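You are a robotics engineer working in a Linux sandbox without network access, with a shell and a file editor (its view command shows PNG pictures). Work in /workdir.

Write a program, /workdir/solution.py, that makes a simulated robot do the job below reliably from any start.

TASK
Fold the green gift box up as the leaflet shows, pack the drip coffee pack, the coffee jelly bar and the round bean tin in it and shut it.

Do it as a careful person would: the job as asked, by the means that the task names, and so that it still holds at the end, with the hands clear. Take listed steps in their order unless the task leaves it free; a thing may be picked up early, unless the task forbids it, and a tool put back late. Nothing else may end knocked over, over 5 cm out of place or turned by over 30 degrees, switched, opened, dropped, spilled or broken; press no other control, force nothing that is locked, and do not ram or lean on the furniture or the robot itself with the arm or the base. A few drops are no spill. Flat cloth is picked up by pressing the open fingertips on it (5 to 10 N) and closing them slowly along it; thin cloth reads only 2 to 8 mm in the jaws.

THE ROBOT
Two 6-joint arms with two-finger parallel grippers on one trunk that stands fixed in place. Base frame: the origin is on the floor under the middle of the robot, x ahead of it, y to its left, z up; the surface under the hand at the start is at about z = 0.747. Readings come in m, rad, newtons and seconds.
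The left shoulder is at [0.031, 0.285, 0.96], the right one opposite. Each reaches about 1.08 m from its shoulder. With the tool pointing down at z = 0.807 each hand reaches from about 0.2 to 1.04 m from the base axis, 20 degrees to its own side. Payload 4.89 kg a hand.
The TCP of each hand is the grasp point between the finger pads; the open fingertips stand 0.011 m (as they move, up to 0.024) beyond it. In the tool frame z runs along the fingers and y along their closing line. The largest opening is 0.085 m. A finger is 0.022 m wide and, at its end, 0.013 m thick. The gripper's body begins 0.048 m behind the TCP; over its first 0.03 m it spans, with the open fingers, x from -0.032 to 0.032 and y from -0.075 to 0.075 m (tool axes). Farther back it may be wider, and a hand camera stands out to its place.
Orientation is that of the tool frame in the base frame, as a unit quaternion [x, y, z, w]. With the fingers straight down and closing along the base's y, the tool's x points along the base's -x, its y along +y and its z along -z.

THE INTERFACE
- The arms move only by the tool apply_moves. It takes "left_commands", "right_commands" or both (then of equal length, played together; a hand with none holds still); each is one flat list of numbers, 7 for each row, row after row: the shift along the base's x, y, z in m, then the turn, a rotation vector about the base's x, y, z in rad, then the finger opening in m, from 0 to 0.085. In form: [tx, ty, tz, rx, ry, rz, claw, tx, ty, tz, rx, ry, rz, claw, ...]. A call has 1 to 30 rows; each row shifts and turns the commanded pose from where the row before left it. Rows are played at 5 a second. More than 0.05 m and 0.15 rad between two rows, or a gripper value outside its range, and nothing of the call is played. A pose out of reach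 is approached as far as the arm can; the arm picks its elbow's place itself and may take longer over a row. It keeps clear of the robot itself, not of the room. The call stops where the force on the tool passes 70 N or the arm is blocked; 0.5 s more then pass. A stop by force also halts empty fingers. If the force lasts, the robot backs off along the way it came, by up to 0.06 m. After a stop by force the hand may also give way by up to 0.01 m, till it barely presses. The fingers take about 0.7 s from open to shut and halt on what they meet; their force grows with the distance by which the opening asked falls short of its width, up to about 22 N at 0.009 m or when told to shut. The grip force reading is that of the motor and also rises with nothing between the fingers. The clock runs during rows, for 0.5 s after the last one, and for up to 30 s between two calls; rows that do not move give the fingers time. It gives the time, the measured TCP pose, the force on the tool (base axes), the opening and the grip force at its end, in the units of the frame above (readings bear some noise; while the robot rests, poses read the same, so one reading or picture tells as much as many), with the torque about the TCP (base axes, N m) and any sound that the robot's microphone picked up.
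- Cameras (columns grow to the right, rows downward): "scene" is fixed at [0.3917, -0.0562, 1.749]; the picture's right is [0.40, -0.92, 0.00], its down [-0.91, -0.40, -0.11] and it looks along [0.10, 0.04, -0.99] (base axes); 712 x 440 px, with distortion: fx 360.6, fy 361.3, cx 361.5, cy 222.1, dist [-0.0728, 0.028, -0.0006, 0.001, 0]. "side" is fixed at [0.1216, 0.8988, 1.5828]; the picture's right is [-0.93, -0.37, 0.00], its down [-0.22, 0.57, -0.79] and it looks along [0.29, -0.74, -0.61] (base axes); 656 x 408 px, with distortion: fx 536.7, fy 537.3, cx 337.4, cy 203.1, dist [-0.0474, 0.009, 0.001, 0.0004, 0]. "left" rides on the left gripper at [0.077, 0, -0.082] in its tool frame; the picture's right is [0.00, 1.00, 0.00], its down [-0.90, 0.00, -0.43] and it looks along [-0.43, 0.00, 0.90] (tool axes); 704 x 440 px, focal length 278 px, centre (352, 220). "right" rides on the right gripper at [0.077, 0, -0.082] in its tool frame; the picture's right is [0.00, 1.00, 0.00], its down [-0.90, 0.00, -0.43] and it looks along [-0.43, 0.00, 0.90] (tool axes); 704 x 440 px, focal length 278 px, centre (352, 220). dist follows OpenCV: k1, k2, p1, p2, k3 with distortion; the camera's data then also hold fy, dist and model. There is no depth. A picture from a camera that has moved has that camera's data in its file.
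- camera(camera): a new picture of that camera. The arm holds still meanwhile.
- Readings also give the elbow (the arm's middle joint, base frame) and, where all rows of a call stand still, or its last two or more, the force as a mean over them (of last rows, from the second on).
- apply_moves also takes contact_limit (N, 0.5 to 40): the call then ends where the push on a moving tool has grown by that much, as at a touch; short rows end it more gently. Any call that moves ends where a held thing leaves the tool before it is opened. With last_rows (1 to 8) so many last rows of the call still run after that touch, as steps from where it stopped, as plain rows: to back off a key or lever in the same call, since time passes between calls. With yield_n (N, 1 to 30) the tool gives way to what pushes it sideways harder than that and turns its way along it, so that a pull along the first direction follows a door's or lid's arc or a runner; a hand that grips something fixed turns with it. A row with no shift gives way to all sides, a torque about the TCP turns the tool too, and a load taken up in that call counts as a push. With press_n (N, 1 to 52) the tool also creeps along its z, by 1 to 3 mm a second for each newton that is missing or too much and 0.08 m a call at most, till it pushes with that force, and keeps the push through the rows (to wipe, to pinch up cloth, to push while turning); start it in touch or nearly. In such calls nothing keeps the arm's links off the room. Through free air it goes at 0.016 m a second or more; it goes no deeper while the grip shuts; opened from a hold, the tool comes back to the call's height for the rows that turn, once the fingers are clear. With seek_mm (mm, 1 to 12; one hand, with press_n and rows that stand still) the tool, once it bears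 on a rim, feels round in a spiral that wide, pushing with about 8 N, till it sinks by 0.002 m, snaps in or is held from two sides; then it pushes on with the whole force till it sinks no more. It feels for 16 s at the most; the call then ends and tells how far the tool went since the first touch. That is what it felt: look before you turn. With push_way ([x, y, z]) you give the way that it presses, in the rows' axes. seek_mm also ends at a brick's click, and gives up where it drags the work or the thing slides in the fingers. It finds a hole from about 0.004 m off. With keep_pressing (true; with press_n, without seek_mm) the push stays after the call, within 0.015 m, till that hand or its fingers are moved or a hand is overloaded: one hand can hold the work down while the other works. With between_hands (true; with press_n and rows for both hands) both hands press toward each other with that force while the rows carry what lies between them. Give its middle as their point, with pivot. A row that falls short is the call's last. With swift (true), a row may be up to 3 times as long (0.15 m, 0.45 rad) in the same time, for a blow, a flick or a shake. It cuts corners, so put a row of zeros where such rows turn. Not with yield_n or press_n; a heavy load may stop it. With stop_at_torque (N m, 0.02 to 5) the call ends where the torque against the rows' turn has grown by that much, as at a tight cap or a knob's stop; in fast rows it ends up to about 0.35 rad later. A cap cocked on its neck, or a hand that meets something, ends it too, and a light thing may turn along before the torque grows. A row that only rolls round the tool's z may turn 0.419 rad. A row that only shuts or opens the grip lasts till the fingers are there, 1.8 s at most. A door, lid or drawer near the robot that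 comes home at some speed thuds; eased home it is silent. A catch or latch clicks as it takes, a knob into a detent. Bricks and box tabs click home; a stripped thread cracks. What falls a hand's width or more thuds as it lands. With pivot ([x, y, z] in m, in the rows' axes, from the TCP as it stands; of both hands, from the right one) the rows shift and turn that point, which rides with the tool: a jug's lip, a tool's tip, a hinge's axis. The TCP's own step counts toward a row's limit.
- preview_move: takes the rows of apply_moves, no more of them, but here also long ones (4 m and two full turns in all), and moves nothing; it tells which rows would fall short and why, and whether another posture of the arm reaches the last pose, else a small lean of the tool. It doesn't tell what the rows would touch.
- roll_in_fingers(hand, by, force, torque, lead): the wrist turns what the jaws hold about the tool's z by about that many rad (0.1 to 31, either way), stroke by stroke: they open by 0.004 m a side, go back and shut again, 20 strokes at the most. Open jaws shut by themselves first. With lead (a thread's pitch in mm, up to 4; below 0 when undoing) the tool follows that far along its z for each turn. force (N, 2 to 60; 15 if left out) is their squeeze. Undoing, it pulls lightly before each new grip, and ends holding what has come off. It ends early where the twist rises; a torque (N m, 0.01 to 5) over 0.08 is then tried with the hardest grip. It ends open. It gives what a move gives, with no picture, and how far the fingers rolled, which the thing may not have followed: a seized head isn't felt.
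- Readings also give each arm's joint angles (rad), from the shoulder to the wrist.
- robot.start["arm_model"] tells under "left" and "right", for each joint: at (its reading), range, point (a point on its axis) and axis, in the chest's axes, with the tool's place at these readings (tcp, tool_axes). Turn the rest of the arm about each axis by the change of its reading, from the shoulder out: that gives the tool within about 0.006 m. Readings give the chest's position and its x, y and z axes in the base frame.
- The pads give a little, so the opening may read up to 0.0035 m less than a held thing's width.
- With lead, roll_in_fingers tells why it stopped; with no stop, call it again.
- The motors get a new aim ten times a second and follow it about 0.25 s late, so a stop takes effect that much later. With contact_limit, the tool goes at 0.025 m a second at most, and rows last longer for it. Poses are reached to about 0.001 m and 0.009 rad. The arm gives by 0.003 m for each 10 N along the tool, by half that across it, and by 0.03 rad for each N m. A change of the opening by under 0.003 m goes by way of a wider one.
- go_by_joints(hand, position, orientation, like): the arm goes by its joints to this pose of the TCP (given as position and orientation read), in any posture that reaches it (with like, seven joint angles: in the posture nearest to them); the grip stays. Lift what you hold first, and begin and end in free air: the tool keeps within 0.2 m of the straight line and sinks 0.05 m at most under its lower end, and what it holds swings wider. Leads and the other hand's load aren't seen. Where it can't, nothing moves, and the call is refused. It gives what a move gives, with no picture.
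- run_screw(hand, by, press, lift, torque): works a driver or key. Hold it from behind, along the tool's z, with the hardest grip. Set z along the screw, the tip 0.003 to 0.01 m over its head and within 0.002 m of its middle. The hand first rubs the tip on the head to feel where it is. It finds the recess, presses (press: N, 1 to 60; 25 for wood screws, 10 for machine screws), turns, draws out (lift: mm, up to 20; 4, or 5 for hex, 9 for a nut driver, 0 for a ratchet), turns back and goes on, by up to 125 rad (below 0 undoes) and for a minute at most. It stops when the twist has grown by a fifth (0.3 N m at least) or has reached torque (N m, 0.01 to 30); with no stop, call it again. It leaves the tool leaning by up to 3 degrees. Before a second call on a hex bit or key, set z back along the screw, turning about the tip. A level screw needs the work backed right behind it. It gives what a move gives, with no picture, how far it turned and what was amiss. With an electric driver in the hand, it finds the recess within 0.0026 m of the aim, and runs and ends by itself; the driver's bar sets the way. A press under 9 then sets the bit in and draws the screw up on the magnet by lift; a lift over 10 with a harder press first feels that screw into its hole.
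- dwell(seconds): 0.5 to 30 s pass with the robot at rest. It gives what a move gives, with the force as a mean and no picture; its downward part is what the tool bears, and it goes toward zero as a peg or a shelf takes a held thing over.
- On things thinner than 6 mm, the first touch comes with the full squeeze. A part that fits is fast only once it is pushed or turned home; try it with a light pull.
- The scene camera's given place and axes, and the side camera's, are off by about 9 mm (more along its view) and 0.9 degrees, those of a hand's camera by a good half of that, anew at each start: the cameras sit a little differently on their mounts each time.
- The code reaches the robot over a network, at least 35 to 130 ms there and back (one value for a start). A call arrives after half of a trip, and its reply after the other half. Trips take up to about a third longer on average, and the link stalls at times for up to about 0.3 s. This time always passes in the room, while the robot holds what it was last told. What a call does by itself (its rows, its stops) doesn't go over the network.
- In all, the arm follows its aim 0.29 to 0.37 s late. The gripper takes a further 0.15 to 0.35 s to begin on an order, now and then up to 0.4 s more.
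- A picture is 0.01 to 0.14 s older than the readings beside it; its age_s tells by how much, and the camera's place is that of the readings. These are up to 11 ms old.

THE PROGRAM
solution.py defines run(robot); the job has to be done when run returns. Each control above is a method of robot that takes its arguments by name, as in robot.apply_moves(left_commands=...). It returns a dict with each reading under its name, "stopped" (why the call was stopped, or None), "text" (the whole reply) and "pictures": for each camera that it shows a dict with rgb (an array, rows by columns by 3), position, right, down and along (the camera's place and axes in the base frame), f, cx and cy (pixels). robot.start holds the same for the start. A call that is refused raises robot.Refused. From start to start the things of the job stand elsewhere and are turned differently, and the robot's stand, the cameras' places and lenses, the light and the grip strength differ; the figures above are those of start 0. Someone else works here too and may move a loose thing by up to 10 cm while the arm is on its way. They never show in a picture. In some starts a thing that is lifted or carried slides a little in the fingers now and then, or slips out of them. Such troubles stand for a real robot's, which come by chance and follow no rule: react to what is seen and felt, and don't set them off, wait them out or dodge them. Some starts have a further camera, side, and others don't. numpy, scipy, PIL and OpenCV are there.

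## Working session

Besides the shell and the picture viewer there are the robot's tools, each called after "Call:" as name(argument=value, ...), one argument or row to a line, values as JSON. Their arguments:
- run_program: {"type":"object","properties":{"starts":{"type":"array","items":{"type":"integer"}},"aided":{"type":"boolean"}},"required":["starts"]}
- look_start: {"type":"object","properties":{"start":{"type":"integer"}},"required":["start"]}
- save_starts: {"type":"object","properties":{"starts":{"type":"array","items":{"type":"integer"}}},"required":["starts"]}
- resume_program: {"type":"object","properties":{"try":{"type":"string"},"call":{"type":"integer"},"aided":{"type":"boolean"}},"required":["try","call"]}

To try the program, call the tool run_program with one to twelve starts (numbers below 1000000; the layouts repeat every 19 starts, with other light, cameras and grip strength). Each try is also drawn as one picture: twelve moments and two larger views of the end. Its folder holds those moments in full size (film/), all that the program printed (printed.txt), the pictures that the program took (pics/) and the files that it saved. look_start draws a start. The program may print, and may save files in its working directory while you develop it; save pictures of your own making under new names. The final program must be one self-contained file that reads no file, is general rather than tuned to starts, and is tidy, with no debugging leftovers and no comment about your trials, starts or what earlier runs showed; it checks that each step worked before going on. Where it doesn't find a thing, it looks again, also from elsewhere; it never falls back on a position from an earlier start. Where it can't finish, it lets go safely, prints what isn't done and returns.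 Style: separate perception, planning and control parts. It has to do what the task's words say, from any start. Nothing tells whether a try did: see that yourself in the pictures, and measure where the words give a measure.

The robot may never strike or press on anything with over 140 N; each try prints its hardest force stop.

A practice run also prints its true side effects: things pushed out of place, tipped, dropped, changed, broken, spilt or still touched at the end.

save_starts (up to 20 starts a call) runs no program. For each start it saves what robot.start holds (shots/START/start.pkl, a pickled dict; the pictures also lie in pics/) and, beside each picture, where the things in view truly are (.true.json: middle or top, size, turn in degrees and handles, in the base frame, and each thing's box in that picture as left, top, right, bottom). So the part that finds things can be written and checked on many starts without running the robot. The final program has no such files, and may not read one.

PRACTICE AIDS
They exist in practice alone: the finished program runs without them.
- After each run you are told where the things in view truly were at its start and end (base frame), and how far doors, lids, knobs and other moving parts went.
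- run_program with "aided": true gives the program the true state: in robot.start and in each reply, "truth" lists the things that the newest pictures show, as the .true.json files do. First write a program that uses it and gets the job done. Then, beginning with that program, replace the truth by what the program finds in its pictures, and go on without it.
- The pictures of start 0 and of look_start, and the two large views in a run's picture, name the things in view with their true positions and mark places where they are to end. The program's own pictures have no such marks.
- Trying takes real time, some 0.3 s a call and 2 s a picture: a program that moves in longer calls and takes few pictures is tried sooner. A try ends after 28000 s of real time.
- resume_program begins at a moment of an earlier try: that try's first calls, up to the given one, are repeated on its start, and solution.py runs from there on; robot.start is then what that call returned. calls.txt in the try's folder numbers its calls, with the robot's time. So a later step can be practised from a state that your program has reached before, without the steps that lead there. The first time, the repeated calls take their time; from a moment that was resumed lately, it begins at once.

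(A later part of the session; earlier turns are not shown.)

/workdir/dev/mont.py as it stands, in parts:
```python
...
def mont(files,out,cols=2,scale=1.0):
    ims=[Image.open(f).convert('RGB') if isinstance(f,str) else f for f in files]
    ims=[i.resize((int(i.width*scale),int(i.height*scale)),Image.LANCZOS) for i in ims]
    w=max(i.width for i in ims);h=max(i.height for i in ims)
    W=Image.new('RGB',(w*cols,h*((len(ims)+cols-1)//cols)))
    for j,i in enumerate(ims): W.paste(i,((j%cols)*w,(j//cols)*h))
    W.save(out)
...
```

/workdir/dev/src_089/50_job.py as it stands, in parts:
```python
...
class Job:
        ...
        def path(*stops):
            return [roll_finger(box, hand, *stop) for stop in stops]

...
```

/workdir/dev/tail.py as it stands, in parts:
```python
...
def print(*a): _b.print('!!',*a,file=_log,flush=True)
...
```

```bash
cd /workdir && cat src/00_head.py src/20_vision.py
```

```text
"""Fold the green gift box as its leaflet shows, pack the three coffee goods in it and shut it.

The file has six parts: geometry, models of the things, perception, planning, control and the job.
Lengths are in m and angles in degrees. The box's own frame lies on the table under the middle of
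its floor: u points to the lid, v to the left and z up.
"""
import re
from contextlib import suppress
from dataclasses import dataclass, field, replace
from functools import partial

import cv2
import numpy as np
from scipy.spatial.transform import Rotation

# ======================================================================================
# Geometry
# ======================================================================================

TABLE = 0.747
TIP = 0.024                     # the shut fingertips stand this far beyond the TCP
U, V, Z = np.eye(3)
HANDS = ("left", "right")
SIDE = {"left": 1, "right": -1}
OTHER = {"left": "right", "right": "left"}


def vec(*parts):
    return np.array(parts, float)


def unit(way):
    return np.asarray(way, float) / np.linalg.norm(way)


def sin(angle):
    return np.sin(np.radians(angle))


def cos(angle):
    return np.cos(np.radians(angle))


def wrap(angle, period=360):
    return (angle + period / 2) % period - period / 2


def turn(axis, angle):
    return Rotation.from_rotvec(unit(axis) * np.radians(angle))


def facing(fingers, camera):
    """The tool's orientation with its fingers along one way and its camera toward another."""
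    z = unit(fingers)
    x = unit(camera - z * np.dot(camera, z))
    return Rotation.from_matrix(np.column_stack([x, np.cross(z, x), z]))


DOWN = facing(-Z, -U)


def finger_length(width):
    """How far the fingertips stand beyond the TCP at this opening."""
    return float(np.interp(width, [0.02, 0.04, 0.06, 0.085], [TIP, 0.0225, 0.019, 0.011]))


@dataclass(frozen=True)
class Pose:
    """A hand: the place of its fingertips if they were shut, its orientation and its opening."""
    tip: np.ndarray
    rot: Rotation
    width: float = 0.0

    @property
    def tcp(self):
        return self.tip - self.rot.apply(TIP * Z)

    @property
    def heading(self):
        """The turn about the vertical, counted from the pose DOWN."""
        *_, z, w = (self.rot * DOWN.inv()).as_quat()
        return wrap(2 * np.degrees(np.arctan2(z, w)))

    def shifted(self, shift):
        return replace(self, tip=self.tip + shift)

    def opened(self, width):
        return replace(self, width=width)

    def turned(self, rotation, centre):
        return Pose(centre + rotation.apply(self.tip - centre), rotation * self.rot, self.width)

    def toward(self, goal, share):
        swing = Rotation.from_rotvec((goal.rot * self.rot.inv()).as_rotvec() * share)
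        return Pose(self.tip + (goal.tip - self.tip) * share, swing * self.rot, goal.width)


# ======================================================================================
# Perception
# ======================================================================================

CELL = 0.005
GRID_X, GRID_Y = np.meshgrid(np.arange(0.1, 1.3, CELL), np.arange(-0.8, 0.9, CELL), indexing="ij")
MOUNT_SPREAD = {True: vec(*[0.008] * 3, *[0.004] * 3), False: vec(*[0.014] * 3, *[0.008] * 3)}


def sort_colours(rgb):
    """Colour name -> which pixels have it. Ratios of the channels are used, so shade does no harm."""
    red, green, blue = np.moveaxis(cv2.GaussianBlur(rgb.astype(np.float32), (0, 0), 0.7) + 4, 2, 0)
    greenish, warm = np.log(green / red), np.log(green / blue)
    dark = (np.abs(greenish) < 0.15) & (np.abs(warm) < 0.35) & (green < 100)
    dark = cv2.morphologyEx(dark.astype(np.uint8), cv2.MORPH_CLOSE, np.ones((7, 7))) > 0
    return {
        "card": (greenish > 0.17) & (warm > 0.08) & (green > 24),
        "wood": (greenish < -0.06) & (greenish > -0.55) & (warm > 0.19) & (warm < 0.68) & (red > 45) & ~dark,
        "red": (greenish < np.where(warm < 0.15, -0.35, -0.62)) & (warm < 0.45) & (red > 45),
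        "blue": (greenish > 0.2) & (warm < -0.22) & (blue > 60),
        "gold": (greenish > -0.62) & (greenish < 0) & (warm > 0.68) & (red > 60),
        "pale": (np.abs(greenish) < 0.16) & (np.abs(warm) < 0.19) & (green > 85),
        "dark": dark,
    }


class View:
    """One picture without its lens distortion. `mount` is the camera's error: a turn and a shift."""

    def __init__(self, name, picture, mount):
        self.name, self.mount = name, mount
        self.focus = vec(picture["f"], picture.get("fy", picture["f"]))
        self.middle = vec(picture["cx"], picture["cy"])
        self.eye = np.asarray(picture["position"], float)
        self.axes = np.array([picture["right"], picture["down"], picture["along"]], float)
        rgb = np.ascontiguousarray(picture["rgb"], np.uint8)
        if picture.get("dist") is not None:
            lens = np.column_stack([np.diag([*self.focus, 0])[:, :2], [*self.middle, 1]])
            rgb = cv2.undistort(rgb, lens, np.asarray(picture["dist"], float))
        self.size = rgb.shape[:2]
        self.colours = sort_colours(rgb)
        red, green = rgb[..., 0].astype(np.float32), rgb[..., 1].astype(np.float32)
        self.greenness = (green - red) / (green + red + 8)

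    def project(self, points, mount=None):
        """The pixels of these points; those behind the lens land far outside the picture."""
        mount = self.mount if mount is None else mount
        seen = (points - self.eye) @ (cv2.Rodrigues(mount[:3])[0] @ self.axes).T + mount[3:]
        return seen[..., :2] / np.maximum(seen[..., 2:], 0.005) * self.focus + self.middle

    def is_clear_of(self, thing):
        """Whether all of the thing lies in front of the lens."""
        return ((np.vstack(thing.faces()) - self.eye) @ self.axes[2]).min() > 0.03

    def silhouette(self, thing):
        faces, mask = thing.faces(self.eye), np.zeros(self.size, np.uint8)
        corners = np.round(self.project(np.vstack(faces)) * 16).astype(np.int32)
        for outline in np.split(corners, np.cumsum([len(face) for face in faces])[:-1]):
            cv2.fillPoly(mask, [outline], 1, cv2.LINE_8, 4)
        return mask

    def keep_to(self, table):
        """Forgets the card that has no table behind it: pictures and plants farther off are green too."""
        rows, columns = np.indices(self.size, np.float32)
        rays = np.dstack([(np.dstack([columns, rows]) - self.middle) / self.focus, np.ones(self.size)]) @ self.axes
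        spots = self.eye + rays * (TABLE - self.eye[2]) / np.minimum(rays[..., 2:], -0.01)
        self.colours["card"] &= sample(table.astype(np.float32), grid_cells(spots)) > 0.5

    def from_above(self, mask, height=0.0):
        """A mask of this picture laid out on the grid, at a height over the table."""
        pixels = self.project(np.dstack([GRID_X, GRID_Y, np.full_like(GRID_X, TABLE + height)]))
        return sample(mask.astype(np.float32), pixels)


def grid_cells(points):
    """The column and the row of the grid under each point."""
    return (points[..., 1::-1] - vec(GRID_Y[0, 0], GRID_X[0, 0])) / CELL


def sample(image, pixels):
    return cv2.remap(image, np.clip(pixels, -9, 9999).astype(np.float32), None, cv2.INTER_LINEAR)


class Evidence:
    """Scores a thing's silhouette: its own colours count for it, the background's against it."""

    def __init__(self, views, own, background):
        self.views = views
        self.weights = [sum(view.colours[name].astype(np.float32) for name in own)
                        - sum(view.colours[name].astype(np.float32) for name in background) for view in views]

    def score(self, thing):
        total = 0.0
        for view, weight in zip(self.views, self.weights):
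            mask = view.silhouette(thing)
            left, top, wide, high = cv2.boundingRect(mask)
            area = np.s_[top:top + high, left:left + wide]
            total += float((weight[area] * mask[area]).sum())
        return total

    def best(self, things):
        return max(things, key=self.score)

    def climb(self, thing, steps):
        """Shifts a thing along its own axes and turns it, by so many mm or half degrees, while the score rises."""
        score = self.score(thing)
        for step in steps:
            for _ in range(12):
                before = score
                for u, v, swing in step * np.vstack([np.eye(3), -np.eye(3)]):
                    trial = thing.moved(u / 1000, v / 1000, swing / 2)
                    trial_score = self.score(trial)
                    if trial_score > score:
                        thing, score = trial, trial_score
                if score == before:
                    break
        return thing


def outline_samples():
    """Points round all panels: for each the two corners that it lies between, and its share of the way."""
    samples, first = [], 0
    for *_, outline in PANELS.values():
        for i in range(len(outline)):
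            j = (i + 1) % len(outline)
            count = int(np.linalg.norm(outline[j] - outline[i]) / 0.005)
            samples += [(first + i, first + j, (k + 0.5) / count) for k in range(count)]
        first += len(outline)
    start, end, share = np.array(samples).T
    return start.astype(int), end.astype(int), share[:, None]


OUTLINE = outline_samples()


class Contour:
    """Where the card ends and the table begins in one view, sought within `reach` pixels of a box's outline."""

    def __init__(self, view, box, reach):
        self.view = view
        start, end, share = OUTLINE
        corners = view.project(np.vstack(box.faces(view.eye)))
        pixels = corners[start] * (1 - share) + corners[end] * share
        along = corners[end] - corners[start]
        normals = along[:, ::-1] * vec(1, -1) / (np.linalg.norm(along, axis=1, keepdims=True) + 1e-9)

        def across(image, offsets):
            return sample(image.astype(np.float32), pixels[:, None] + normals[:, None] * offsets[..., None])

        covered = across(view.silhouette(box), vec(-3, 3)) > 0.5
        normals = normals * np.where(covered[:, 1:], -1, 1)
        offsets = np.arange(-reach - 3.0, reach + 4)
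        card, wood = (across(view.colours[name], offsets) > 0.5 for name in ("card", "wood"))
        edge = card[:, :-6] & card[:, 1:-5] & wood[:, 5:-1] & wood[:, 6:]
        nearest = offsets[3:-3][np.argmin(np.where(edge, np.abs(offsets[3:-3]), 99), axis=1)]
        for _ in range(2):
            profile = across(view.greenness, nearest[:, None] + np.linspace(-2.5, 2.5, 11))
            inside = (profile - profile[:, -1:]) / np.maximum(profile[:, :1] - profile[:, -1:], 0.05)
            nearest = nearest + (np.clip(inside, 0, 1).sum(axis=1) - 0.5) * 0.5 - 2.5
        outer = covered[:, 0] != covered[:, 1]
        self.used = outer & edge.any(axis=1)
        self.expected = int((outer & (card | wood)[:, [reach, reach + 6]].all(axis=1)).sum())
        self.normals = normals[self.used]
        self.pixels = (pixels + normals * nearest[:, None])[self.used]

    def misfit(self, box, mount):
        start, end, share = (part[self.used] for part in OUTLINE)
        corners = np.vstack(box.faces(self.view.eye))
        pixels = self.view.project(corners[start] * (1 - share) + corners[end] * share, mount)
        return ((pixels - self.pixels) * self.normals).sum(axis=1)


def fit_outline(views, box, spreads, reaches, mounts=None):
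    """Fits a box's outline to the edges of the card in the views, by robust least squares.

    `spreads` tells which of the box's values may change, and how far they are likely to. The cameras'
    `mounts`, if given, are fitted too, in place. Returns the box, the share of its outline that lies on
    an edge, and how uncertain its place is.
    """
    names, cameras = list(spreads), list(mounts or {})
    spread = np.concatenate([list(spreads.values())] + [MOUNT_SPREAD[name in HANDS] for name in cameras])
    prior = np.concatenate([[box.value(name) for name in names], np.zeros(6 * len(cameras))])
    state = np.concatenate([prior[:len(names)]] + [mounts[name] for name in cameras])

    def unpack(values):
        return box.changed(dict(zip(names, values))), dict(zip(cameras, values[len(names):].reshape(-1, 6)))

    def misfit(values):
        trial, trial_mounts = unpack(values)
        return np.concatenate([contour.misfit(trial, trial_mounts.get(contour.view.name)) for contour in contours])

    for reach in reaches:
        contours = [Contour(view, unpack(state)[0], reach) for view in views]
        error = misfit(state)
        slopes = np.column_stack([(misfit(state + step) - error) * 1e3 for step in np.diag(spread) * 1e-3])
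        step = np.zeros(len(state))
        for _ in range(4):
            weighted = slopes.T / (1 + ((error + slopes @ step) / (0.25 * reach)) ** 2)
            normal = weighted @ slopes + np.eye(len(state))
            step = -np.linalg.solve(normal, weighted @ error + (state - prior) / spread)
        state = state + step * spread
        for name, mount in unpack(state)[1].items():
            mounts[name][:] = mount
    agreement = (np.abs(misfit(state)) < 1.5).sum() / max(sum(contour.expected for contour in contours), 40)
    doubt = np.sqrt(np.diag(np.linalg.inv(normal))) * spread
    return unpack(state)[0], agreement, float(np.linalg.norm(doubt[:3] * vec(1, 1, 0.002)))


def fit_box(views, box, unsure, far=False):
    """The box fitted near its expected state. The `unsure` folds are tried at all their angles; with `far`
    so is a wide area round it. Returns what fit_outline returns."""
    views = [view for view in views if view.is_clear_of(box)]
    evidence, expected = Evidence(views, ("card",), ("wood",)), box
    if far:
        shifts = np.arange(-0.125, 0.13, 0.025)
        box = evidence.best(replace(box, x=box.x + x, y=box.y + y) for x in shifts for y in shifts)
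        box = evidence.best(replace(box, yaw=box.yaw + yaw) for yaw in range(-60, 61, 10))
    for steps in ((8, 4), (4, 2)):
        box = evidence.climb(box, steps)
        for name in unsure:
            likely = expected.value(name)
            trials = [box.changed({name: angle}) for angle in (likely, *range(0, 101, 5))]
            box = max(trials, key=lambda trial: evidence.score(trial) - 5 * abs(trial.value(name) - likely))
    spreads = {"x": 0.01, "y": 0.01, "yaw": 3.0}
    spreads.update({name: 5.0 if name in unsure else 2.0 for name in PANELS if name != "floor"})
    return fit_outline(views, box, spreads, (6, 4, 3, 2))


def stencil(box, half):
    """The box's shape from above on a small grid, with its origin `half` cells from each border."""
    shape = np.zeros((2 * half + 1, 2 * half + 1), np.float32)
    for face in box.faces():
        cv2.fillPoly(shape, [np.round((face - box.centre)[:, 1::-1] / CELL + half).astype(np.int32)], 1.0)
    return shape


def find_blank(views):
    """The flat blank's rough place, by matching its shape to the card seen from above; or None."""
    card = np.sum([view.from_above(view.colours["card"]) for view in views], axis=0)
    wood = np.sum([view.from_above(view.colours["wood"]) for view in views], axis=0)
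    half = int(0.3 / CELL)
    votes = np.pad((card - wood) / np.maximum(card + wood, 1), half)
    best, blank = 0.55, None
    for yaw in range(-180, 180, 4):
        shape = stencil(Box(yaw=yaw), half)
        match = cv2.matchTemplate(votes, shape, cv2.TM_CCORR) / shape.sum()
        cell = np.unravel_index(np.argmax(match), match.shape)
        if match[cell] > best:
            best, blank = match[cell], Box(GRID_X[cell], GRID_Y[cell], yaw)
    return blank


def around(place, radius):
    """The cells of the grid within a radius of a place."""
    return np.hypot(GRID_X - place.x, GRID_Y - place.y) < radius


def disc(radius):
    cells = 2 * int(round(radius / CELL)) + 1
    return cv2.getStructuringElement(cv2.MORPH_ELLIPSE, (cells, cells))


def local_share(layer, radius):
    return cv2.filter2D(layer, -1, disc(radius) / disc(radius).sum())


def fit_good(views, guess):
    """The good fitted near a guess, and how well its colours and its outline match there (0 to 1)."""
    kind = guess.kind
    evidence = Evidence(views, {kind.mark, kind.body}, ("wood", "card"))
    good = guess
    for steps in ((8,), (8, 4, 2, 1, 0.5)):
        if not kind.is_round:
            good = evidence.best(replace(good, yaw=yaw) for yaw in (good.yaw, *range(-90, 90, 15)))
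        good = evidence.climb(good, steps)
    quality = 0.0
    for view in views:
        mask = view.silhouette(good)
        ring = cv2.dilate(mask, np.ones((11, 11))) > cv2.dilate(mask, np.ones((5, 5)))
        if mask.sum() > 80:
            inside, table = mask > 0, view.colours["wood"] | view.colours["card"]
            marked = min(1.0, view.colours[kind.mark][inside].mean() / 0.06)
            coloured = min(1.0, (view.colours[kind.mark] | view.colours[kind.body])[inside].mean() / 0.5)
            quality = max(quality, marked * coloured * (1 - table[inside].mean()) ** 2 * table[ring].mean())
    return good, quality


def fit_likely_goods(views, kind, region):
    """What fit_good makes of the places in a region of the grid that look most like this kind."""
    likely = np.zeros_like(GRID_X, np.float32)
    for view in views:
        mark, body, table = (view.from_above(mask, kind.height) for mask in (
            view.colours[kind.mark], view.colours[kind.mark] | view.colours[kind.body],
            view.colours["wood"] | view.colours["card"]))
        likely += np.minimum(local_share(mark, 0.035), 0.05) * local_share(body, 0.02) * local_share(table, 0.08)
    likely, found = likely * region, []
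    while len(found) < 3 and likely.max() > 0.003:
        cell = np.unravel_index(np.argmax(likely), likely.shape)
        found.append(fit_good(views, Good(GRID_X[cell], GRID_Y[cell], 0.0, kind)))
        likely[around(Placed(GRID_X[cell], GRID_Y[cell]), 0.07)] = 0
    return found


def find_good(views, kind, region, fallen, least=0.35):
    """The good of this kind within a region, or None if nothing there has the `least` quality. One that has
    fallen need not lie face up; its other faces are plain, so it must then match better and be well inside."""
    good, quality = max(fit_likely_goods(views, kind, region), key=lambda pair: pair[1], default=(None, 0.0))
    goods = [good] if quality > least else []
    for tumbled in kind.tumbled() if fallen else ():
        goods += [good for good, quality in fit_likely_goods(views, tumbled, region)
                  if quality > least + 0.15 and region[footprint(good, 0)].mean() > 0.7]
    return Evidence(views, {kind.mark, kind.body}, ("wood", "card")).best(goods) if goods else None


def find_table(views, blank):
    """The cells of the grid that are table top, bare or with small things on it, round the blank."""
    bare = np.any([view.from_above(view.colours["wood"]) > 0.5 for view in views], axis=0).astype(np.uint8)
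    bare = cv2.morphologyEx(bare, cv2.MORPH_OPEN, disc(0.015))
    front = np.percentile([GRID_X[:, 0][row > 0].min() for row in (bare * around(blank, 0.3)).T if row.any()], 15)
    covered = footprint(blank, 0.01) & (GRID_X >= front)
    top = cv2.morphologyEx(bare | covered, cv2.MORPH_CLOSE, disc(0.045))
    _, labels = cv2.connectedComponents(top)
    return labels == np.bincount(labels[covered]).argmax()


def footprint(thing, margin, taller_than=0.0):
    """The cells of the grid under a thing, or under its taller parts alone, or within a margin of these."""
    mask = np.zeros(GRID_X.shape, np.uint8)
    for face in thing.faces():
        if face[:, 2].max() > TABLE + taller_than:
            cv2.fillPoly(mask, [np.round(grid_cells(face)).astype(np.int32)], 1)
    return cv2.dilate(mask, disc(margin)) > 0


class Eyes:
    """The cameras, and what has been learnt of how they sit on their mounts."""

    def __init__(self, robot):
        self.robot = robot
        self.mounts = {name: np.zeros(6) for name in robot.start["pictures"]}

    def first_views(self):
        return [View(name, picture, self.mounts[name]) for name, picture in self.robot.start["pictures"].items()]

    def views(self, *cameras):
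        return [View(name, self.robot.camera(camera=name)["pictures"][name], self.mounts[name])
                for name in cameras or ("scene", *HANDS)]

    def calibrate(self, views):
        """Fits the mounts and the flat blank together. Returns the blank, or None if they do not agree."""
        blank = find_blank(views)
        if blank is None:
            return None
        for mount in self.mounts.values():
            mount[:] = 0
        spreads = {"x": 0.03, "y": 0.03, "yaw": 5.0}
        blank, agreement, _ = fit_outline(views, blank, spreads, (14, 10, 8, 5, 3, 2, 2), self.mounts)
        return blank if agreement > 0.85 else None
```

```bash
cd /workdir && cat > /tmp/m343.py <<'E'
import sys,glob,os
from PIL import Image,ImageDraw
sys.path.insert(0,'/workdir/dev'); from mont import mont
fs=sorted(glob.glob('runs/089_start343/pics/*.png'))
fs=[f for f in fs if 425<=int(os.path.basename(f)[:3])<=556 and ('right' in f)]
print([os.path.basename(f) for f in fs])
ims=[]
for f in fs:
    a=Image.open(f).convert('RGB').resize((352,220)); ImageDraw.Draw(a).text((3,3),os.path.basename(f),fill='yellow'); ims.append(a)
mont(ims,'/workdir/dev/m.png',5,1.0)
E
python3 /tmp/m343.py; sed -n '405,455p' runs/089_start343/calls.txt | grep -v camera
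```

```text
['425_right.png', '433_right.png', '437_right.png', '441_right.png', '445_right.png', '449_right.png', '455_right.png', '464_right.png', '467_right.png', '471_right.png', '473_right.png', '481_right.png', '485_right.png', '489_right.png', '493_right.png', '497_right.png', '499_right.png', '507_right.png', '511_right.png', '515_right.png', '519_right.png', '521_right.png', '523_right.png', '531_right.png', '540_right.png', '544_right.png', '554_right.png']
405 593.0 s apply_moves
409 595.8 s apply_moves
413 600.0 s apply_moves
417 605.7 s apply_moves
421 608.0 s apply_moves
422 610.1 s apply_moves
423 611.0 s apply_moves
427 614.1 s apply_moves
428 616.4 s apply_moves
429 617.5 s apply_moves
430 618.6 s apply_moves
431 621.7 s apply_moves
432 623.0 s apply_moves
439 627.1 s apply_moves
443 630.2 s apply_moves
445 632.1 s apply_moves
446 633.2 s apply_moves
447 634.1 s go_by_joints
448 635.0 s apply_moves
449 636.7 s apply_moves
453 639.9 s apply_moves
```

View /workdir/dev/m.png

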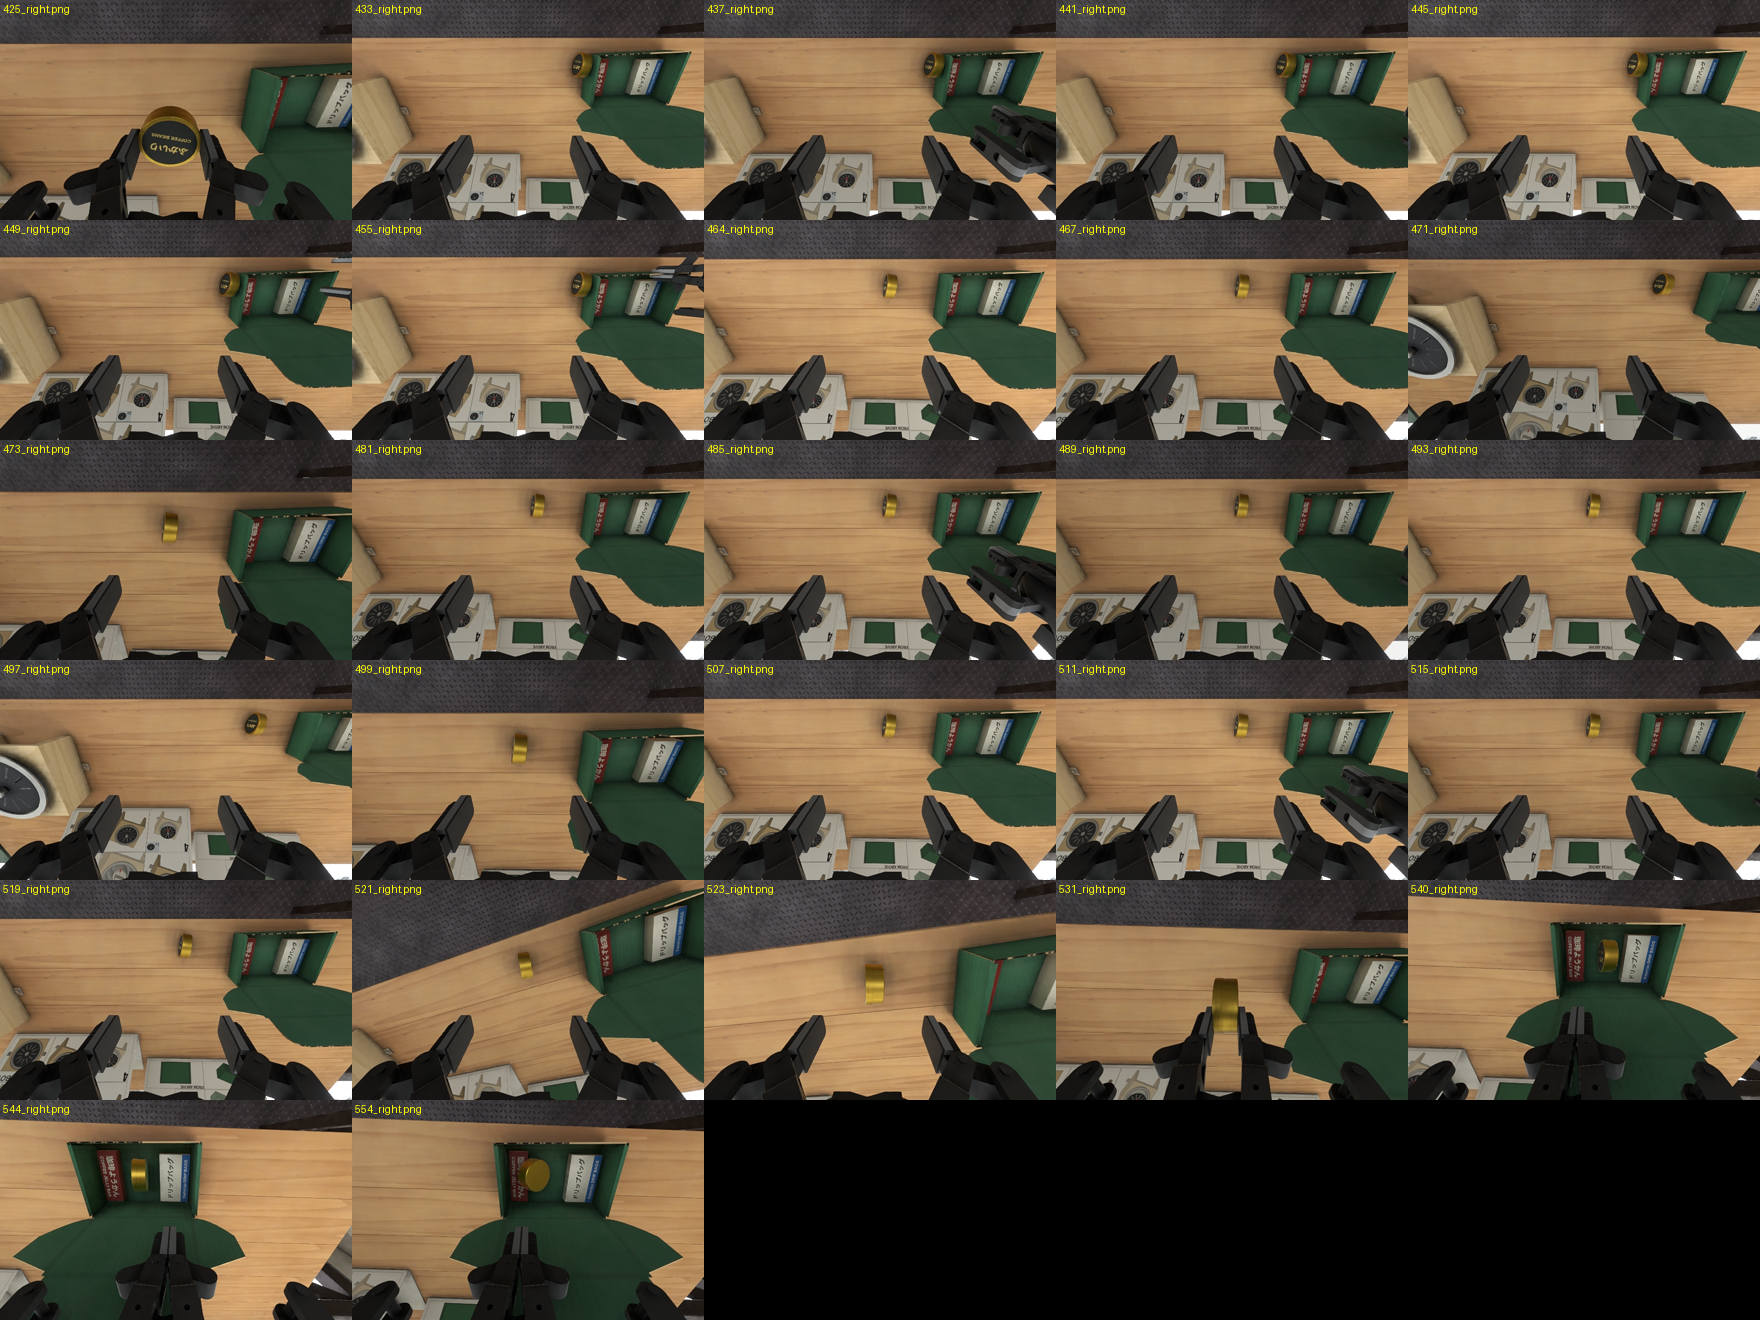

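```bash
cd /workdir; sed -n 95,175p src/10_model.py; sed -n '/^def good_grip/,$p' src/30_plan.py | head -210
```

```text
@dataclass(frozen=True)
class Box(Placed):
    """The box with the angle of each fold; a fold that is not named lies flat."""
    folds: dict = field(default_factory=dict)

    def value(self, name):
        return getattr(self, name) if name in PLACE else self.folds.get(name, 0.0)

    def changed(self, values):
        place = {name: value for name, value in values.items() if name in PLACE}
        folds = {name: value for name, value in values.items() if name not in PLACE}
        return replace(self, **place, folds={**self.folds, **folds})

    def frames(self):
        """Panel name -> the rotation and shift that take it from the flat blank to its place."""
        frames = {None: (np.eye(3), HALF_CARD * Z)}
        for name, (parent, crease, axis, _) in PANELS.items():
            rot, shift = frames[parent]
            fold = turn_matrix(axis, self.value(name))
            frames[name] = (rot @ fold, rot @ (crease - fold @ crease) + shift)
        return frames

    def faces(self, eye=None):
        """The panels' outlines in the base frame; with `eye`, those of the sides seen from there."""
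        frames, yaw, faces = self.frames(), turn_matrix(Z, self.yaw), []
        for name, (*_, outline) in PANELS.items():
            rot, shift = yaw @ frames[name][0], yaw @ frames[name][1] + self.centre
            corners = outline @ rot.T + shift
            if eye is not None:
                corners = corners + rot[:, 2] * HALF_CARD * np.sign(rot[:, 2] @ (eye - corners[0]))
            faces.append(corners)
        return faces


@dataclass(frozen=True)
class Kind:
    """One of the goods: its size as it lies, and the colours that it is known by."""
    name: str
    length: float = field(compare=False)
    width: float = field(compare=False)
    height: float = field(compare=False)
    mark: str = field(compare=False)
    body: str = field(compare=False)
    underside: str = field(compare=False)

    @property
    def is_round(self):
        return self.length == self.width

    @property
    def is_tall(self):
        return self.height > 2 * self.width

    def tumbled(self):
        """The other ways in which it may lie after a fall: face down, and on its side."""
        face_down = replace(self, mark=self.underside)
        return [face_down, replace(face_down, width=self.height, height=self.width)]


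DRIP = Kind("drip coffee pack", 0.085, 0.052, 0.022, "blue", "pale", "pale")
JELLY = Kind("coffee jelly bar", 0.090, 0.032, 0.020, "red", "red", "red")
TIN = Kind("round bean tin", 0.055, 0.055, 0.022, "gold", "dark", "gold")
GOODS = (DRIP, JELLY, TIN)


@dataclass(frozen=True)
class Good(Placed):
    """One of the goods, with its length along its own u."""
    kind: Kind = None

    def faces(self, eye=None):
        if self.kind.is_round:
            outline = [(cos(angle), sin(angle), 0) for angle in range(0, 360, 30)]
        else:
            outline = [(1, 1, 0), (-1, 1, 0), (-1, -1, 0), (1, -1, 0)]
        foot = (np.array(outline) * vec(self.kind.length, self.kind.width, 0) / 2) @ turn_matrix(Z, self.yaw).T
        foot = foot + self.centre
        top = foot + self.kind.height * Z
        return [top] + [np.array([foot[i - 1], foot[i], top[i], top[i - 1]]) for i in range(len(foot))]


def good_grip(good, hand, height=0.0, heading=0.0, width=0.0):
    """The fingers across a good, `height` over the grasp; of the headings that fit, the one nearest `heading`."""
    kind = good.kind
    yaw = heading if kind.is_round else heading + wrap(good.yaw - heading, 180)
    depth = 0.01 if kind.is_round else 0.015
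    pose = Placed(good.x, good.y, yaw).hand((0, 0, kind.height - depth + height), DOWN, kind.width)
    return within_reach(hand, pose).opened(width)


def in_box(box, kind, v):
    return Good(*box.point(0, v, 0)[:2], box.yaw, kind)


def way_to_box(grip, hand, box, kind):
    """From the pose `grip`, carries a good low round the open lid to the side of the box, and lifts it there."""
    s, aside = SIDE[hand], 0.22
    beside = in_box(box.moved(-0.02, 0), kind, s * aside)
    return [grip.shifted(box.way(0, s * max(0, aside - s * box.local(grip.tip)[1]), 0)),
            *[good_grip(beside, hand, height) for height in (LOW, HIGH)]]


def has_room(good, box, radius=0.08):
    """Whether the open hand can come down on a good without meeting what stands up of the box."""
    return not (around(good, radius) & footprint(box, 0, taller_than=0.02)).any()


def away_from(good, box):
    """The box, slid sideways until the hand has room to spare round the good."""
    step = -0.01 * np.sign(box.local(good.centre)[1] or 1)
    while not has_room(good, box, 0.095):
        box = box.moved(0, step)
    return box


def is_in_box(good, box):
    u, v, _ = box.local(good.centre)
    return abs(u) < FLOOR_U and abs(v) < FLOOR_V


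def slots_from(first, box):
    """The goods' slots, mirrored if the first good has fallen into the other end of the box."""
    s = -1 if box.local(first.centre)[1] < -0.002 else 1
    return {kind: (s * start, s * end) for kind, (start, end) in SLOTS.items()}


def is_in_place(good, box, end):
    """Whether a good in the box is square and far enough toward its end to leave room for the tin."""
    short = np.sign(end) * (end - box.local(good.centre)[1])
    return good.kind == TIN or (short < 0.004 and abs(wrap(good.yaw - box.yaw, 180)) < 6)


def is_under_tuck(good, box):
    """Whether a good is so near the front wall that the tuck flap could come down on it."""
    return box.local(good.faces()[0])[:, 0].min() < 0.007 - FLOOR_U


def over_box(box, v):
    """The hand's camera right over the front wall, where it sees all of the floor."""
    return box.hand((0.02, v, 0.165), DOWN)


def good_push(box, good, end):
    """The flat back of a fingertip against a good's side, where a push to its place begins and ends, and a short
    step back from the good. The finger keeps a little in front of the good's middle, or toward the end that lags.
    Its way slants toward the back wall, as far as friction can carry the good along."""
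    kind, way, (u, v, _) = good.kind, np.sign(end), box.local(good.centre)
    askew = np.clip(way * wrap(good.yaw - box.yaw, 180), -30, 30)
    u, drift = u - 0.005 - np.clip(askew / 1000, -0.007, 0.007), max(0, min(END_U - u, 0.3 * way * (end - v)))
    square, turned = (way * ((kind.width / 2 + 0.024 * abs(sin(angle))) / cos(angle) + 0.0113) for angle in (0, askew))
    first, last = (box.hand((*spot, kind.height - 0.007), DOWN)
                   for spot in ((u - drift / 2, v - turned), (u + drift / 2, end - square)))
    return first, last, box.way(0, -way * 0.004, 0)


def good_top(box, good):
    """A fingertip on top of a good, as near its middle as the knuckles have room between the side walls."""
    u, v, _ = box.local(good.centre)
    room = np.interp(good.kind.height, [0.022, 0.052], [0.05, 0.07])
    return box.hand((u, np.clip(v, -room, room), good.kind.height + 2 * HALF_CARD), DOWN)


def toppling(box, good, end):
    """The shift of a tall good's top that tips it toward its end, or else to where there is room."""
    way = np.sign(end)
    if way * box.local(good.centre)[1] + good.kind.width / 2 + good.kind.height > FLOOR_V - 0.008:
        way = -way
    return box.way(0, way * 0.03, 0)


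def rim_hold(box, hand):
    """A fingertip on top of a side wall, leaning away from the other hand's work in the box."""
    return box.hand((0, SIDE[hand] * 0.088, 0.068), leaning(hand, 35, 12))


# ---- The lid

def lid_angle(box):
    """How many degrees past upright the lid is."""
    return box.value("back") + box.value("lid") - 90


def with_lid(box, shut, **folds):
    """The box with its lid `shut` degrees past upright."""
    return box.changed({"back": UPRIGHT, "lid": shut + 90 - UPRIGHT, **folds})


def wing_fork(box, hand, wing, width, away=0.0, aside=0.0):
    """The fingers astride a wing from the lid's far end; `away` draws the hand back and `aside` outward."""
    s = SIDE[hand]
    rot, shift = box.changed({f"{hand} wing": wing}).frames()[f"{hand} wing"]
    fingers = facing(vec(-cos(5), -s * sin(5), 0), s * V)
    middle = rot @ vec(0.199 + away, s * 0.1155, 0) + shift
    return box.hand(middle + s * aside * V, Rotation.from_matrix(rot) * fingers, width)


def way_to_wing(box, hand, wing):
    """From beside the box to just beyond a wing's far end, with the fingers open."""
    return [box.hand((0, SIDE[hand] * 0.22, 0.25), DOWN, 0.04),
            *[wing_fork(box, hand, wing, 0.04, 0.05, aside) for aside in (0.06, 0)]]


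def lid_clamp(box, hand, away):
    """From the side, one finger on the lid and one under its folded wing; `away` draws the hand back."""
    s = SIDE[hand]
    rot, shift = box.frames()["lid"]
    fingers = Rotation.from_matrix(rot) * facing(vec(-1, -s, 0), vec(-1, s, 0))
    middle = rot @ vec(LID_U + 0.061, s * 0.065, WING_DEPTH / 2 - HALF_CARD) + shift
    return box.hand(middle - fingers.apply(away * Z), fingers, WING_DEPTH).opened(WIDE)


def tuck_finger(box, hand, tuck, radius=0.04, back=20, gap=0.0):
    """The front finger of the open hand on the outside of the tuck flap."""
    rot = leaning(hand, 10, back, 90)
    flap, shift = box.changed({"tuck": tuck}).frames()["tuck"]
    outside, closing = -flap[:, 2], rot.apply(V)
    corner = min(0, -np.sign(closing @ U) * 0.0065 * closing @ outside) - 0.011 * abs(rot.apply(U) @ outside)
    point = flap @ vec(TUCK_U + radius, SIDE[hand] * 0.01, 0) + shift + outside * (HALF_CARD + gap - corner)
    return box.hand(point, rot, 0.05, finger=-U)


def lid_corner(box, hand, tuck):
    """One fingertip on the lid and one on the tuck flap: the opening sets the flap's angle."""
    frames = box.changed({"tuck": tuck}).frames()
    on_tuck, on_lid = (frames[name][0] @ vec(TUCK_U + u, 0, -HALF_CARD) + frames[name][1]
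                       for name, u in (("tuck", 0.036), ("lid", -0.036)))
    fingers = np.cross(V, on_lid - on_tuck)
    return box.hand((on_tuck + on_lid) / 2, facing(fingers, SIDE[hand] * V), float(np.linalg.norm(on_lid - on_tuck)))


def lid_press(box, hand, back):
    """The open hand with its rear fingertip on the lid, and the other one in front of the tuck flap."""
    rot, shift = box.frames()["lid"]
    return box.hand(rot @ vec(TUCK_U - 0.036, 0, -HALF_CARD) + shift, leaning(hand, 0, back, 90), 0.0445, finger=U)


def lid_edge(box):
    """The shut fingertips just behind the front edge of a level lid."""
    rot, shift = with_lid(box, 90).frames()["lid"]
    return box.hand(rot @ vec(TUCK_U - 0.015, 0, -HALF_CARD) + shift, DOWN)


def wall_stop(box, hand, gap):
    """The left fingertips behind the top of the upright back wall, or the right ones before the front wall."""
    end = SIDE[hand]
    rot = leaning(hand, 30, -end * 15, 90)
    return box.hand((end * (FLOOR_U + standoff(rot, end * U) + gap), 0, 0.052), rot)


def lid_closing(box, hand):
    """The hand's way from the lid's present angle until it is shut."""
    stops = [(lid_corner, *stop) for stop in ((40, 107), (46, 116), (52, 121), (58, 119), (64, 113), (68, 106))]
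    stops += [(lid_press, *stop) for stop in ((72, 18), (78, 5), (84, -3), (89, -3))]
    return [pose(with_lid(box, shut), hand, angle) for pose, shut, angle in stops if shut > min(lid_angle(box) - 6, 80)]
```

```bash
cd /workdir && cat dev/off.py; cat dev/build.sh; cat dev/tail.py; ls dev; cat runs/089_start343/pics/473_right.json
```

```text
"""offline helpers: exec this; gives the program's namespace + loaders"""
import glob,json,pickle,sys,os
exec(''.join(open(f).read() for f in sorted(glob.glob('/workdir/src/*.py'))))
def rundir(r): return sorted(glob.glob(f'/workdir/runs/{r}*/'))[0]
_maps={}
def picfile(r,n):
    d=rundir(r)
    if d not in _maps:
        cams=[int(l.split()[0]) for l in open(d+'calls.txt') if 'camera' in l]
        files=sorted((f for f in glob.glob(d+'pics/*.png') if not os.path.basename(f).startswith('000')),key=lambda f:int(os.path.basename(f).split('_')[0]))
        _maps[d]=dict(zip(cams[::-1],files[::-1]))
    return _maps[d][n]
def pic(r,n):
    f=picfile(r,n); p=json.load(open(f[:-4]+'.json')); p['rgb']=cv2.imread(f)[...,::-1].copy(); p['name']=f[:-4].split('_')[-1]; return p
def view(r,n,mounts):
    p=pic(r,n); v=View(p['name'],p,np.array(mounts[p['name']])); v.rgb=undist(p); return v
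def state(r,i): return pickle.load(open(rundir(r)+f'state{i}.pkl','rb'))
def draw(view,rgb,thing,col=(255,255,0),k=1):
    for f in thing.faces(view.eye): cv2.polylines(rgb,[np.round((view.project(f)+0.5)*k*16-8).astype(np.int32)],True,col,1,cv2.LINE_AA,4)
def undist(p):
    rgb=p['rgb']
    if p.get('dist') is not None:
        K=np.array([[p['f'],0,p['cx']],[0,p.get('fy',p['f']),p['cy']],[0,0,1.]]); rgb=cv2.undistort(rgb,K,np.array(p['dist'],float))
    return rgb.copy()
def save(f,rgb): cv2.imwrite(f,rgb[...,::-1])
def classes(v):
    im=np.zeros((*v.size,3),np.uint8)
    for n,c in dict(dark=(70,70,70),pale=(255,255,255),wood=(150,110,60),card=(0,160,0),red=(255,0,0),blue=(0,80,255),gold=(255,220,0)).items(): im[v.colours[n]]=c
    return im
#!/bin/bash
# build.sh final | build.sh "stop=3,tries=2" | build.sh "stop=9" RUN STEP
cd /workdir; cat src/*.py > solution.py
[ "$1" = final ] && exit 0
X=""
if [ -n "$2" ]; then f=$(ls -d /workdir/runs/$2*/ | head -1)state$3.pkl; c=$(python3 -c "import pickle;print(pickle.load(open('$f','rb'))['call'])"); X="state='$f',call=$c,"; echo "resume $(basename $(dirname $f)) call $c"; fi
printf "\n\nCFG=dict($X$1)\n" >> solution.py; cat dev/tail.py >> solution.py
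# ---------------------------------------------------------------- development tail
import builtins as _b, sys as _sys, pickle as _pk, os as _os, traceback as _tb, time as _time, json as _json
_log=open('log.txt','a')
def print(*a): _b.print('!!',*a,file=_log,flush=True)
def _w(*a): _b.print(*a,file=_log,flush=True)
_T={}; _N=[CFG.get('call',0)]; _last=['']
def _short(n):
    n=n.replace('green gift box','').strip()
    return {'':'floor','front wall':'front','back wall':'back','tuck flap':'tuck'}.get(n,n.replace('lid wing','wing').replace('outer wall','outer').replace('wall top','bridge').replace('inner wall','inner'))
def _ab(n): return ''.join(w[0] for w in n.split()) if ' ' in n else 'lid' if n=='lid' else n[:2]
def _note(r):
    for t in r.get('truth') or []: _T[_short(t['name'])]=t
def _truebox():
    if 'floor' not in _T: return None
    f=_T['floor']; yaw=f['yaw']+90
    for a,b in(('left outer','right outer'),):
        if a in _T and b in _T:
            d=np.array(_T[a]['pivot'])-_T[b]['pivot']; y=np.degrees(np.arctan2(-d[0],d[1]))
            if abs(wrap(y-yaw))<0.7: yaw=y
    return Box(f['centre'][0],f['centre'][1],wrap(yaw),{n:t['now'] for n,t in _T.items() if n in PANELS and 'now' in t})
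def _where():
    f=_sys._getframe(2); out=[]
    while f:
        if isinstance(f.f_locals.get('self'),Job) and f.f_code.co_name not in('attempt','<lambda>'): out.append(f'{f.f_code.co_name}:{f.f_lineno}')
        f=f.f_back
    return '<'.join(out[:2])
_prev={}
class _Spy:
    def __init__(s,robot): s.r=robot; s.start=robot.start; s.Refused=robot.Refused; _note(robot.start)
    def __getattr__(s,name):
        def f(**k):
            _N[0]+=1; r=getattr(s.r,name)(**k); _note(r)
            if name=='camera':
                p=r['pictures'][k['camera']]; p['_n']=_N[0]; return r
            hs=[h for h in HANDS if h+'_commands' in k or k.get('hand')==h]
            line=f"  {_N[0]} {r['t']:.0f}s {_where()} "+' '.join(f"{h[0].upper()}{np.round(r[h+'_force']).astype(int).tolist()}w{r[h+'_width']*1e3:.1f}".replace(' ','') for h in hs)
            b=_truebox()
            if b is not None:
                now={'x':round(b.x*1e3),'y':round(b.y*1e3),'yaw':round(b.yaw),'tilt':_T['floor'].get('tilt',0),**{_ab(n):round(a) for n,a in b.folds.items()}}
                for kd in GOODS:
                    if kd.name in _T: t=_T[kd.name]; now[kd.name.split()[-2][:3]]=(*[round(x*1e3) for x in t['centre'][:2]],round(t['centre'][2]*1e3-747),round(t['yaw']),t.get('tilt',0))
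                ch={n:a for n,a in now.items() if n not in _prev or np.abs(np.subtract(a,_prev[n])).max()>=2}; _prev.update(ch)
                line+=' '+' '.join(f'{n}={a}'.replace(' ','') for n,a in ch.items())
            _w(line)
            for l in r['text'].split('\n'):
                if l.split(':')[0].split('_')[0] not in('t','left','right','chest position','chest axes','stops so far') and 'joints allow' not in l and 'as much as was asked' not in l and l!=_last[0]:
                    _w('   >>',l[:260])
                    if 'hardest' in l: _last[0]=l
            return r
        return f
_fit=fit_box
def fit_box(views,box,unsure,far=False):
    t0=_time.time(); out=_fit(views,box,unsure,far); b=out[0]; t=_truebox()
    line=f"LOOK {_N[0]} {_where()} {'FAR ' if far else ''}ag{out[1]:.2f} d{out[2]*1e3:.1f} "
    if t is not None:
        e=t.local(b.centre)*1e3; line+=f"e({e[0]:.1f},{e[1]:.1f},{wrap(b.yaw-t.yaw):.1f}) "+' '.join(f"{_ab(n)}={b.value(n):.0f}/{a:.0f}" for n,a in t.folds.items() if n in unsure or abs(b.value(n)-a)>6)
    else: line+=f"({b.x*1e3:.0f},{b.y*1e3:.0f},{b.yaw:.1f}) "+' '.join(f"{_ab(n)}={b.value(n):.0f}" for n in unsure)
    _w(line)
    with open('looks.jsonl','a') as f: f.write(_json.dumps(dict(call=_N[0],where=_where(),pics=[(v._n,v.name,v.mount.tolist()) for v in views],prior=vars(box),unsure=unsure,far=far,got=vars(b),true=t and vars(t)),default=float)+'\n')
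    return out
_vi=View.__init__
def _vinit(s,name,picture,mount): _vi(s,name,picture,mount); s._n=picture.get('_n',0)
View.__init__=_vinit
_fg=find_good
def find_good(views,kind,region,*a):
    g=_fg(views,kind,region,*a); t=_T.get(kind.name)
    line=f"GOOD {_N[0]} {kind.name.split()[-2]} "
    if g is None: line+='none'
    else: line+=f"({g.x*1e3:.0f},{g.y*1e3:.0f},{g.yaw:.0f}){' SIDE' if g.kind.height>g.kind.width else ''} q{fit_good(views,g)[1]:.2f}"+(f" e({(g.x-t['centre'][0])*1e3:.1f},{(g.y-t['centre'][1])*1e3:.1f},{0 if kind.is_round else wrap(g.yaw-t['yaw'],180):.0f})" if t else '')
    _w(line); return g
_cal=Eyes.calibrate
def _calibrate(s,views):
    b=_cal(s,views); t=_truebox()
    _w('CAL',b and (round(b.x,4),round(b.y,4),round(b.yaw,2)),b and t and (np.round(t.local(b.centre)*1e3,1)[:2].tolist(),round(wrap(b.yaw-t.yaw),2)),[(v._n,v.name[0]) for v in views]); return b
Eyes.calibrate=_calibrate
if CFG.get('split'):
    _mv=Arms.move
    def _move(s,paths,**k):
        global MOST_ROWS
        low=min(p.tip[2] for h,path in paths.items() for p in (path if isinstance(path,list) else [path])+[s.aim[h]])
        MOST_ROWS=CFG['split'] if low<TABLE+0.2 and not({'press_n','contact_limit'}&set(k)) else 30
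        return _mv(s,paths,**k)
    Arms.move=_move
def run(robot):
    job=Job(_Spy(robot)); first=0; t0=_time.time()
    if 'state' in CFG:
        st=_pk.load(open(CFG['state'],'rb')); first=st['step']; job.eyes.mounts=st['mounts']; job.holder=st['holder']; _T.update(st['truth'])
        job.box=Box(**st['box']); job.layout=Layout(st['table'],Placed(0,st['y0'])); job.arms.aim={h:Pose(t,Rotation.from_quat(q),w) for h,(t,q,w) in st['aim'].items()}; y0=st['y0']
    if 'exp' in CFG:
        try: exec(open('/workdir/dev/'+CFG['exp']+'.py').read(),{**globals(),'job':job,'arms':job.arms})
        except Exception: _w('!! CRASH',_tb.format_exc())
        return
    steps=job.steps()
    for i,(what,action,folds) in list(enumerate(steps))[first:CFG.get('stop',99)]:
        _w(f'== {i} {what} call {_N[0]} real {_time.time()-t0:.0f}s')
        if i:
            if i==1: y0=job.box.y
            _pk.dump(dict(step=i,call=_N[0],mounts=job.eyes.mounts,holder=job.holder,truth=_T,box=vars(job.box),table=job.layout.table,y0=y0,aim={h:(p.tip,p.rot.as_quat(),p.width) for h,p in job.arms.aim.items()}),open(f'state{i}.pkl','wb'))
        try: job.attempt(action,folds,CFG.get('tries',4))
        except Mishap as m:
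            _w('!! FAILED',what,m); _b.print('FAILED',what)
            with suppress(Mishap): job.withdraw()
            return
        except Exception: _w('!! CRASH',_tb.format_exc()); _b.print('CRASH',what); return
    _w(f'== end call {_N[0]} real {_time.time()-t0:.0f}s'); _b.print('END')
if 'drop' in CFG:
    # drop={'coffee':v,'jelly':v,'bean':v} or a seed: lets go of each good once, when it passes |v| on the last leg
    _pl=Arms.play; _dropped=set(); _run0=run
    def _play(s,rows,options):
        f=_sys._getframe(2); job=f.f_back.f_locals.get('self') if f.f_code.co_name=='go' else None
        if isinstance(job,Job) and job.carrier and f.f_back.f_code.co_name=='carry' and job.box.value('left inner')>70:
            h=job.carrier; k=job.load.kind; n=k.name.split()[-2]; vs=[job.box.local(r[h].tip)[1]*SIDE[h] for r in rows]
            D=CFG['drop']
            at=D.get(n) if isinstance(D,dict) else np.random.default_rng(int(abs(job.load.x)*1e5)+D).uniform(0.04,0.17)
            if at is not None and n not in _dropped and vs[0]>0.19 and vs[-1]<0.05:
                _dropped.add(n); i=next(i for i,v in enumerate(vs) if v<at); _w('DROP',n,round(at,3),'row',i,round(vs[i],3))
                sh=job.box.way(0,SIDE[h]*(at-vs[i]),0)
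                rows=[{h:(r[h].shifted(sh) if 0<j<len(rows)-1 else r[h]).opened(k.width+0.012 if j>=i else 0.0)} if j else r for j,r in enumerate(rows)]
                rows=[rows[0],{h:rows[0][h].toward(rows[1][h],0.5).opened(0.0)}]+rows[1:-1]+[{h:rows[-2][h].toward(rows[-1][h],0.5)},rows[-1]]
                _pl(s,rows,options); s.grip(h,0.0); job.eyes.views('scene',OTHER[h]); return None
        return _pl(s,rows,options)
    Arms.play=_play
_chk=check
def check(c,t):
    if 'lid from' in t: _w('ABOVE',round(_sys._getframe(1).f_locals['above']*1e3,1),{_ab(n):a for n,a in (_truebox().folds if _truebox() else {}).items() if n in LID_PARTS})
    _chk(c,t)
build.sh
cam.py
chk.py
dr.sh
dry.py
e1.py
e10.py
e2.py
e3.py
e4.py
e5.py
e6.py
e7.py
e8.py
e9.py
ed.py
end.py
final_057.py
final_061.py
final_072.py
final_078.py
final_084.py
final_089.py
goods.py
inbox.py
inpics.py
l.sh
last.sh
lib0.py
lib1.py
lib2.py
lint.py
lk.py
m.png
m072.png
m2.png
model.py
mont.py
off.py
ortho.png
peaks.py
reach.py
s.sh
scenes0.png
scenes1.png
scenes2.png
scenes3.png
src_046
src_055
src_057
src_061
src_072
src_078
src_082
src_084
src_089
st.sh
steps.py
steps2.py
steps3.py
steps4.py
sum.py
t_inbox.py
t_mask.py
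t_outline.py
t_shots.py
t_tumbled.py
t_tumbled2.py
t_unsure.py
tail.py
{"position": [0.4956, -0.0404, 1.0099], "right": [0.0015, 1.0, -0.0012], "down": [0.9023, -0.0008, 0.431], "along": [0.431, -0.0018, -0.9023], "f": 278.0, "cx": 352.0, "cy": 220.0, "age_s": 0.025}
```

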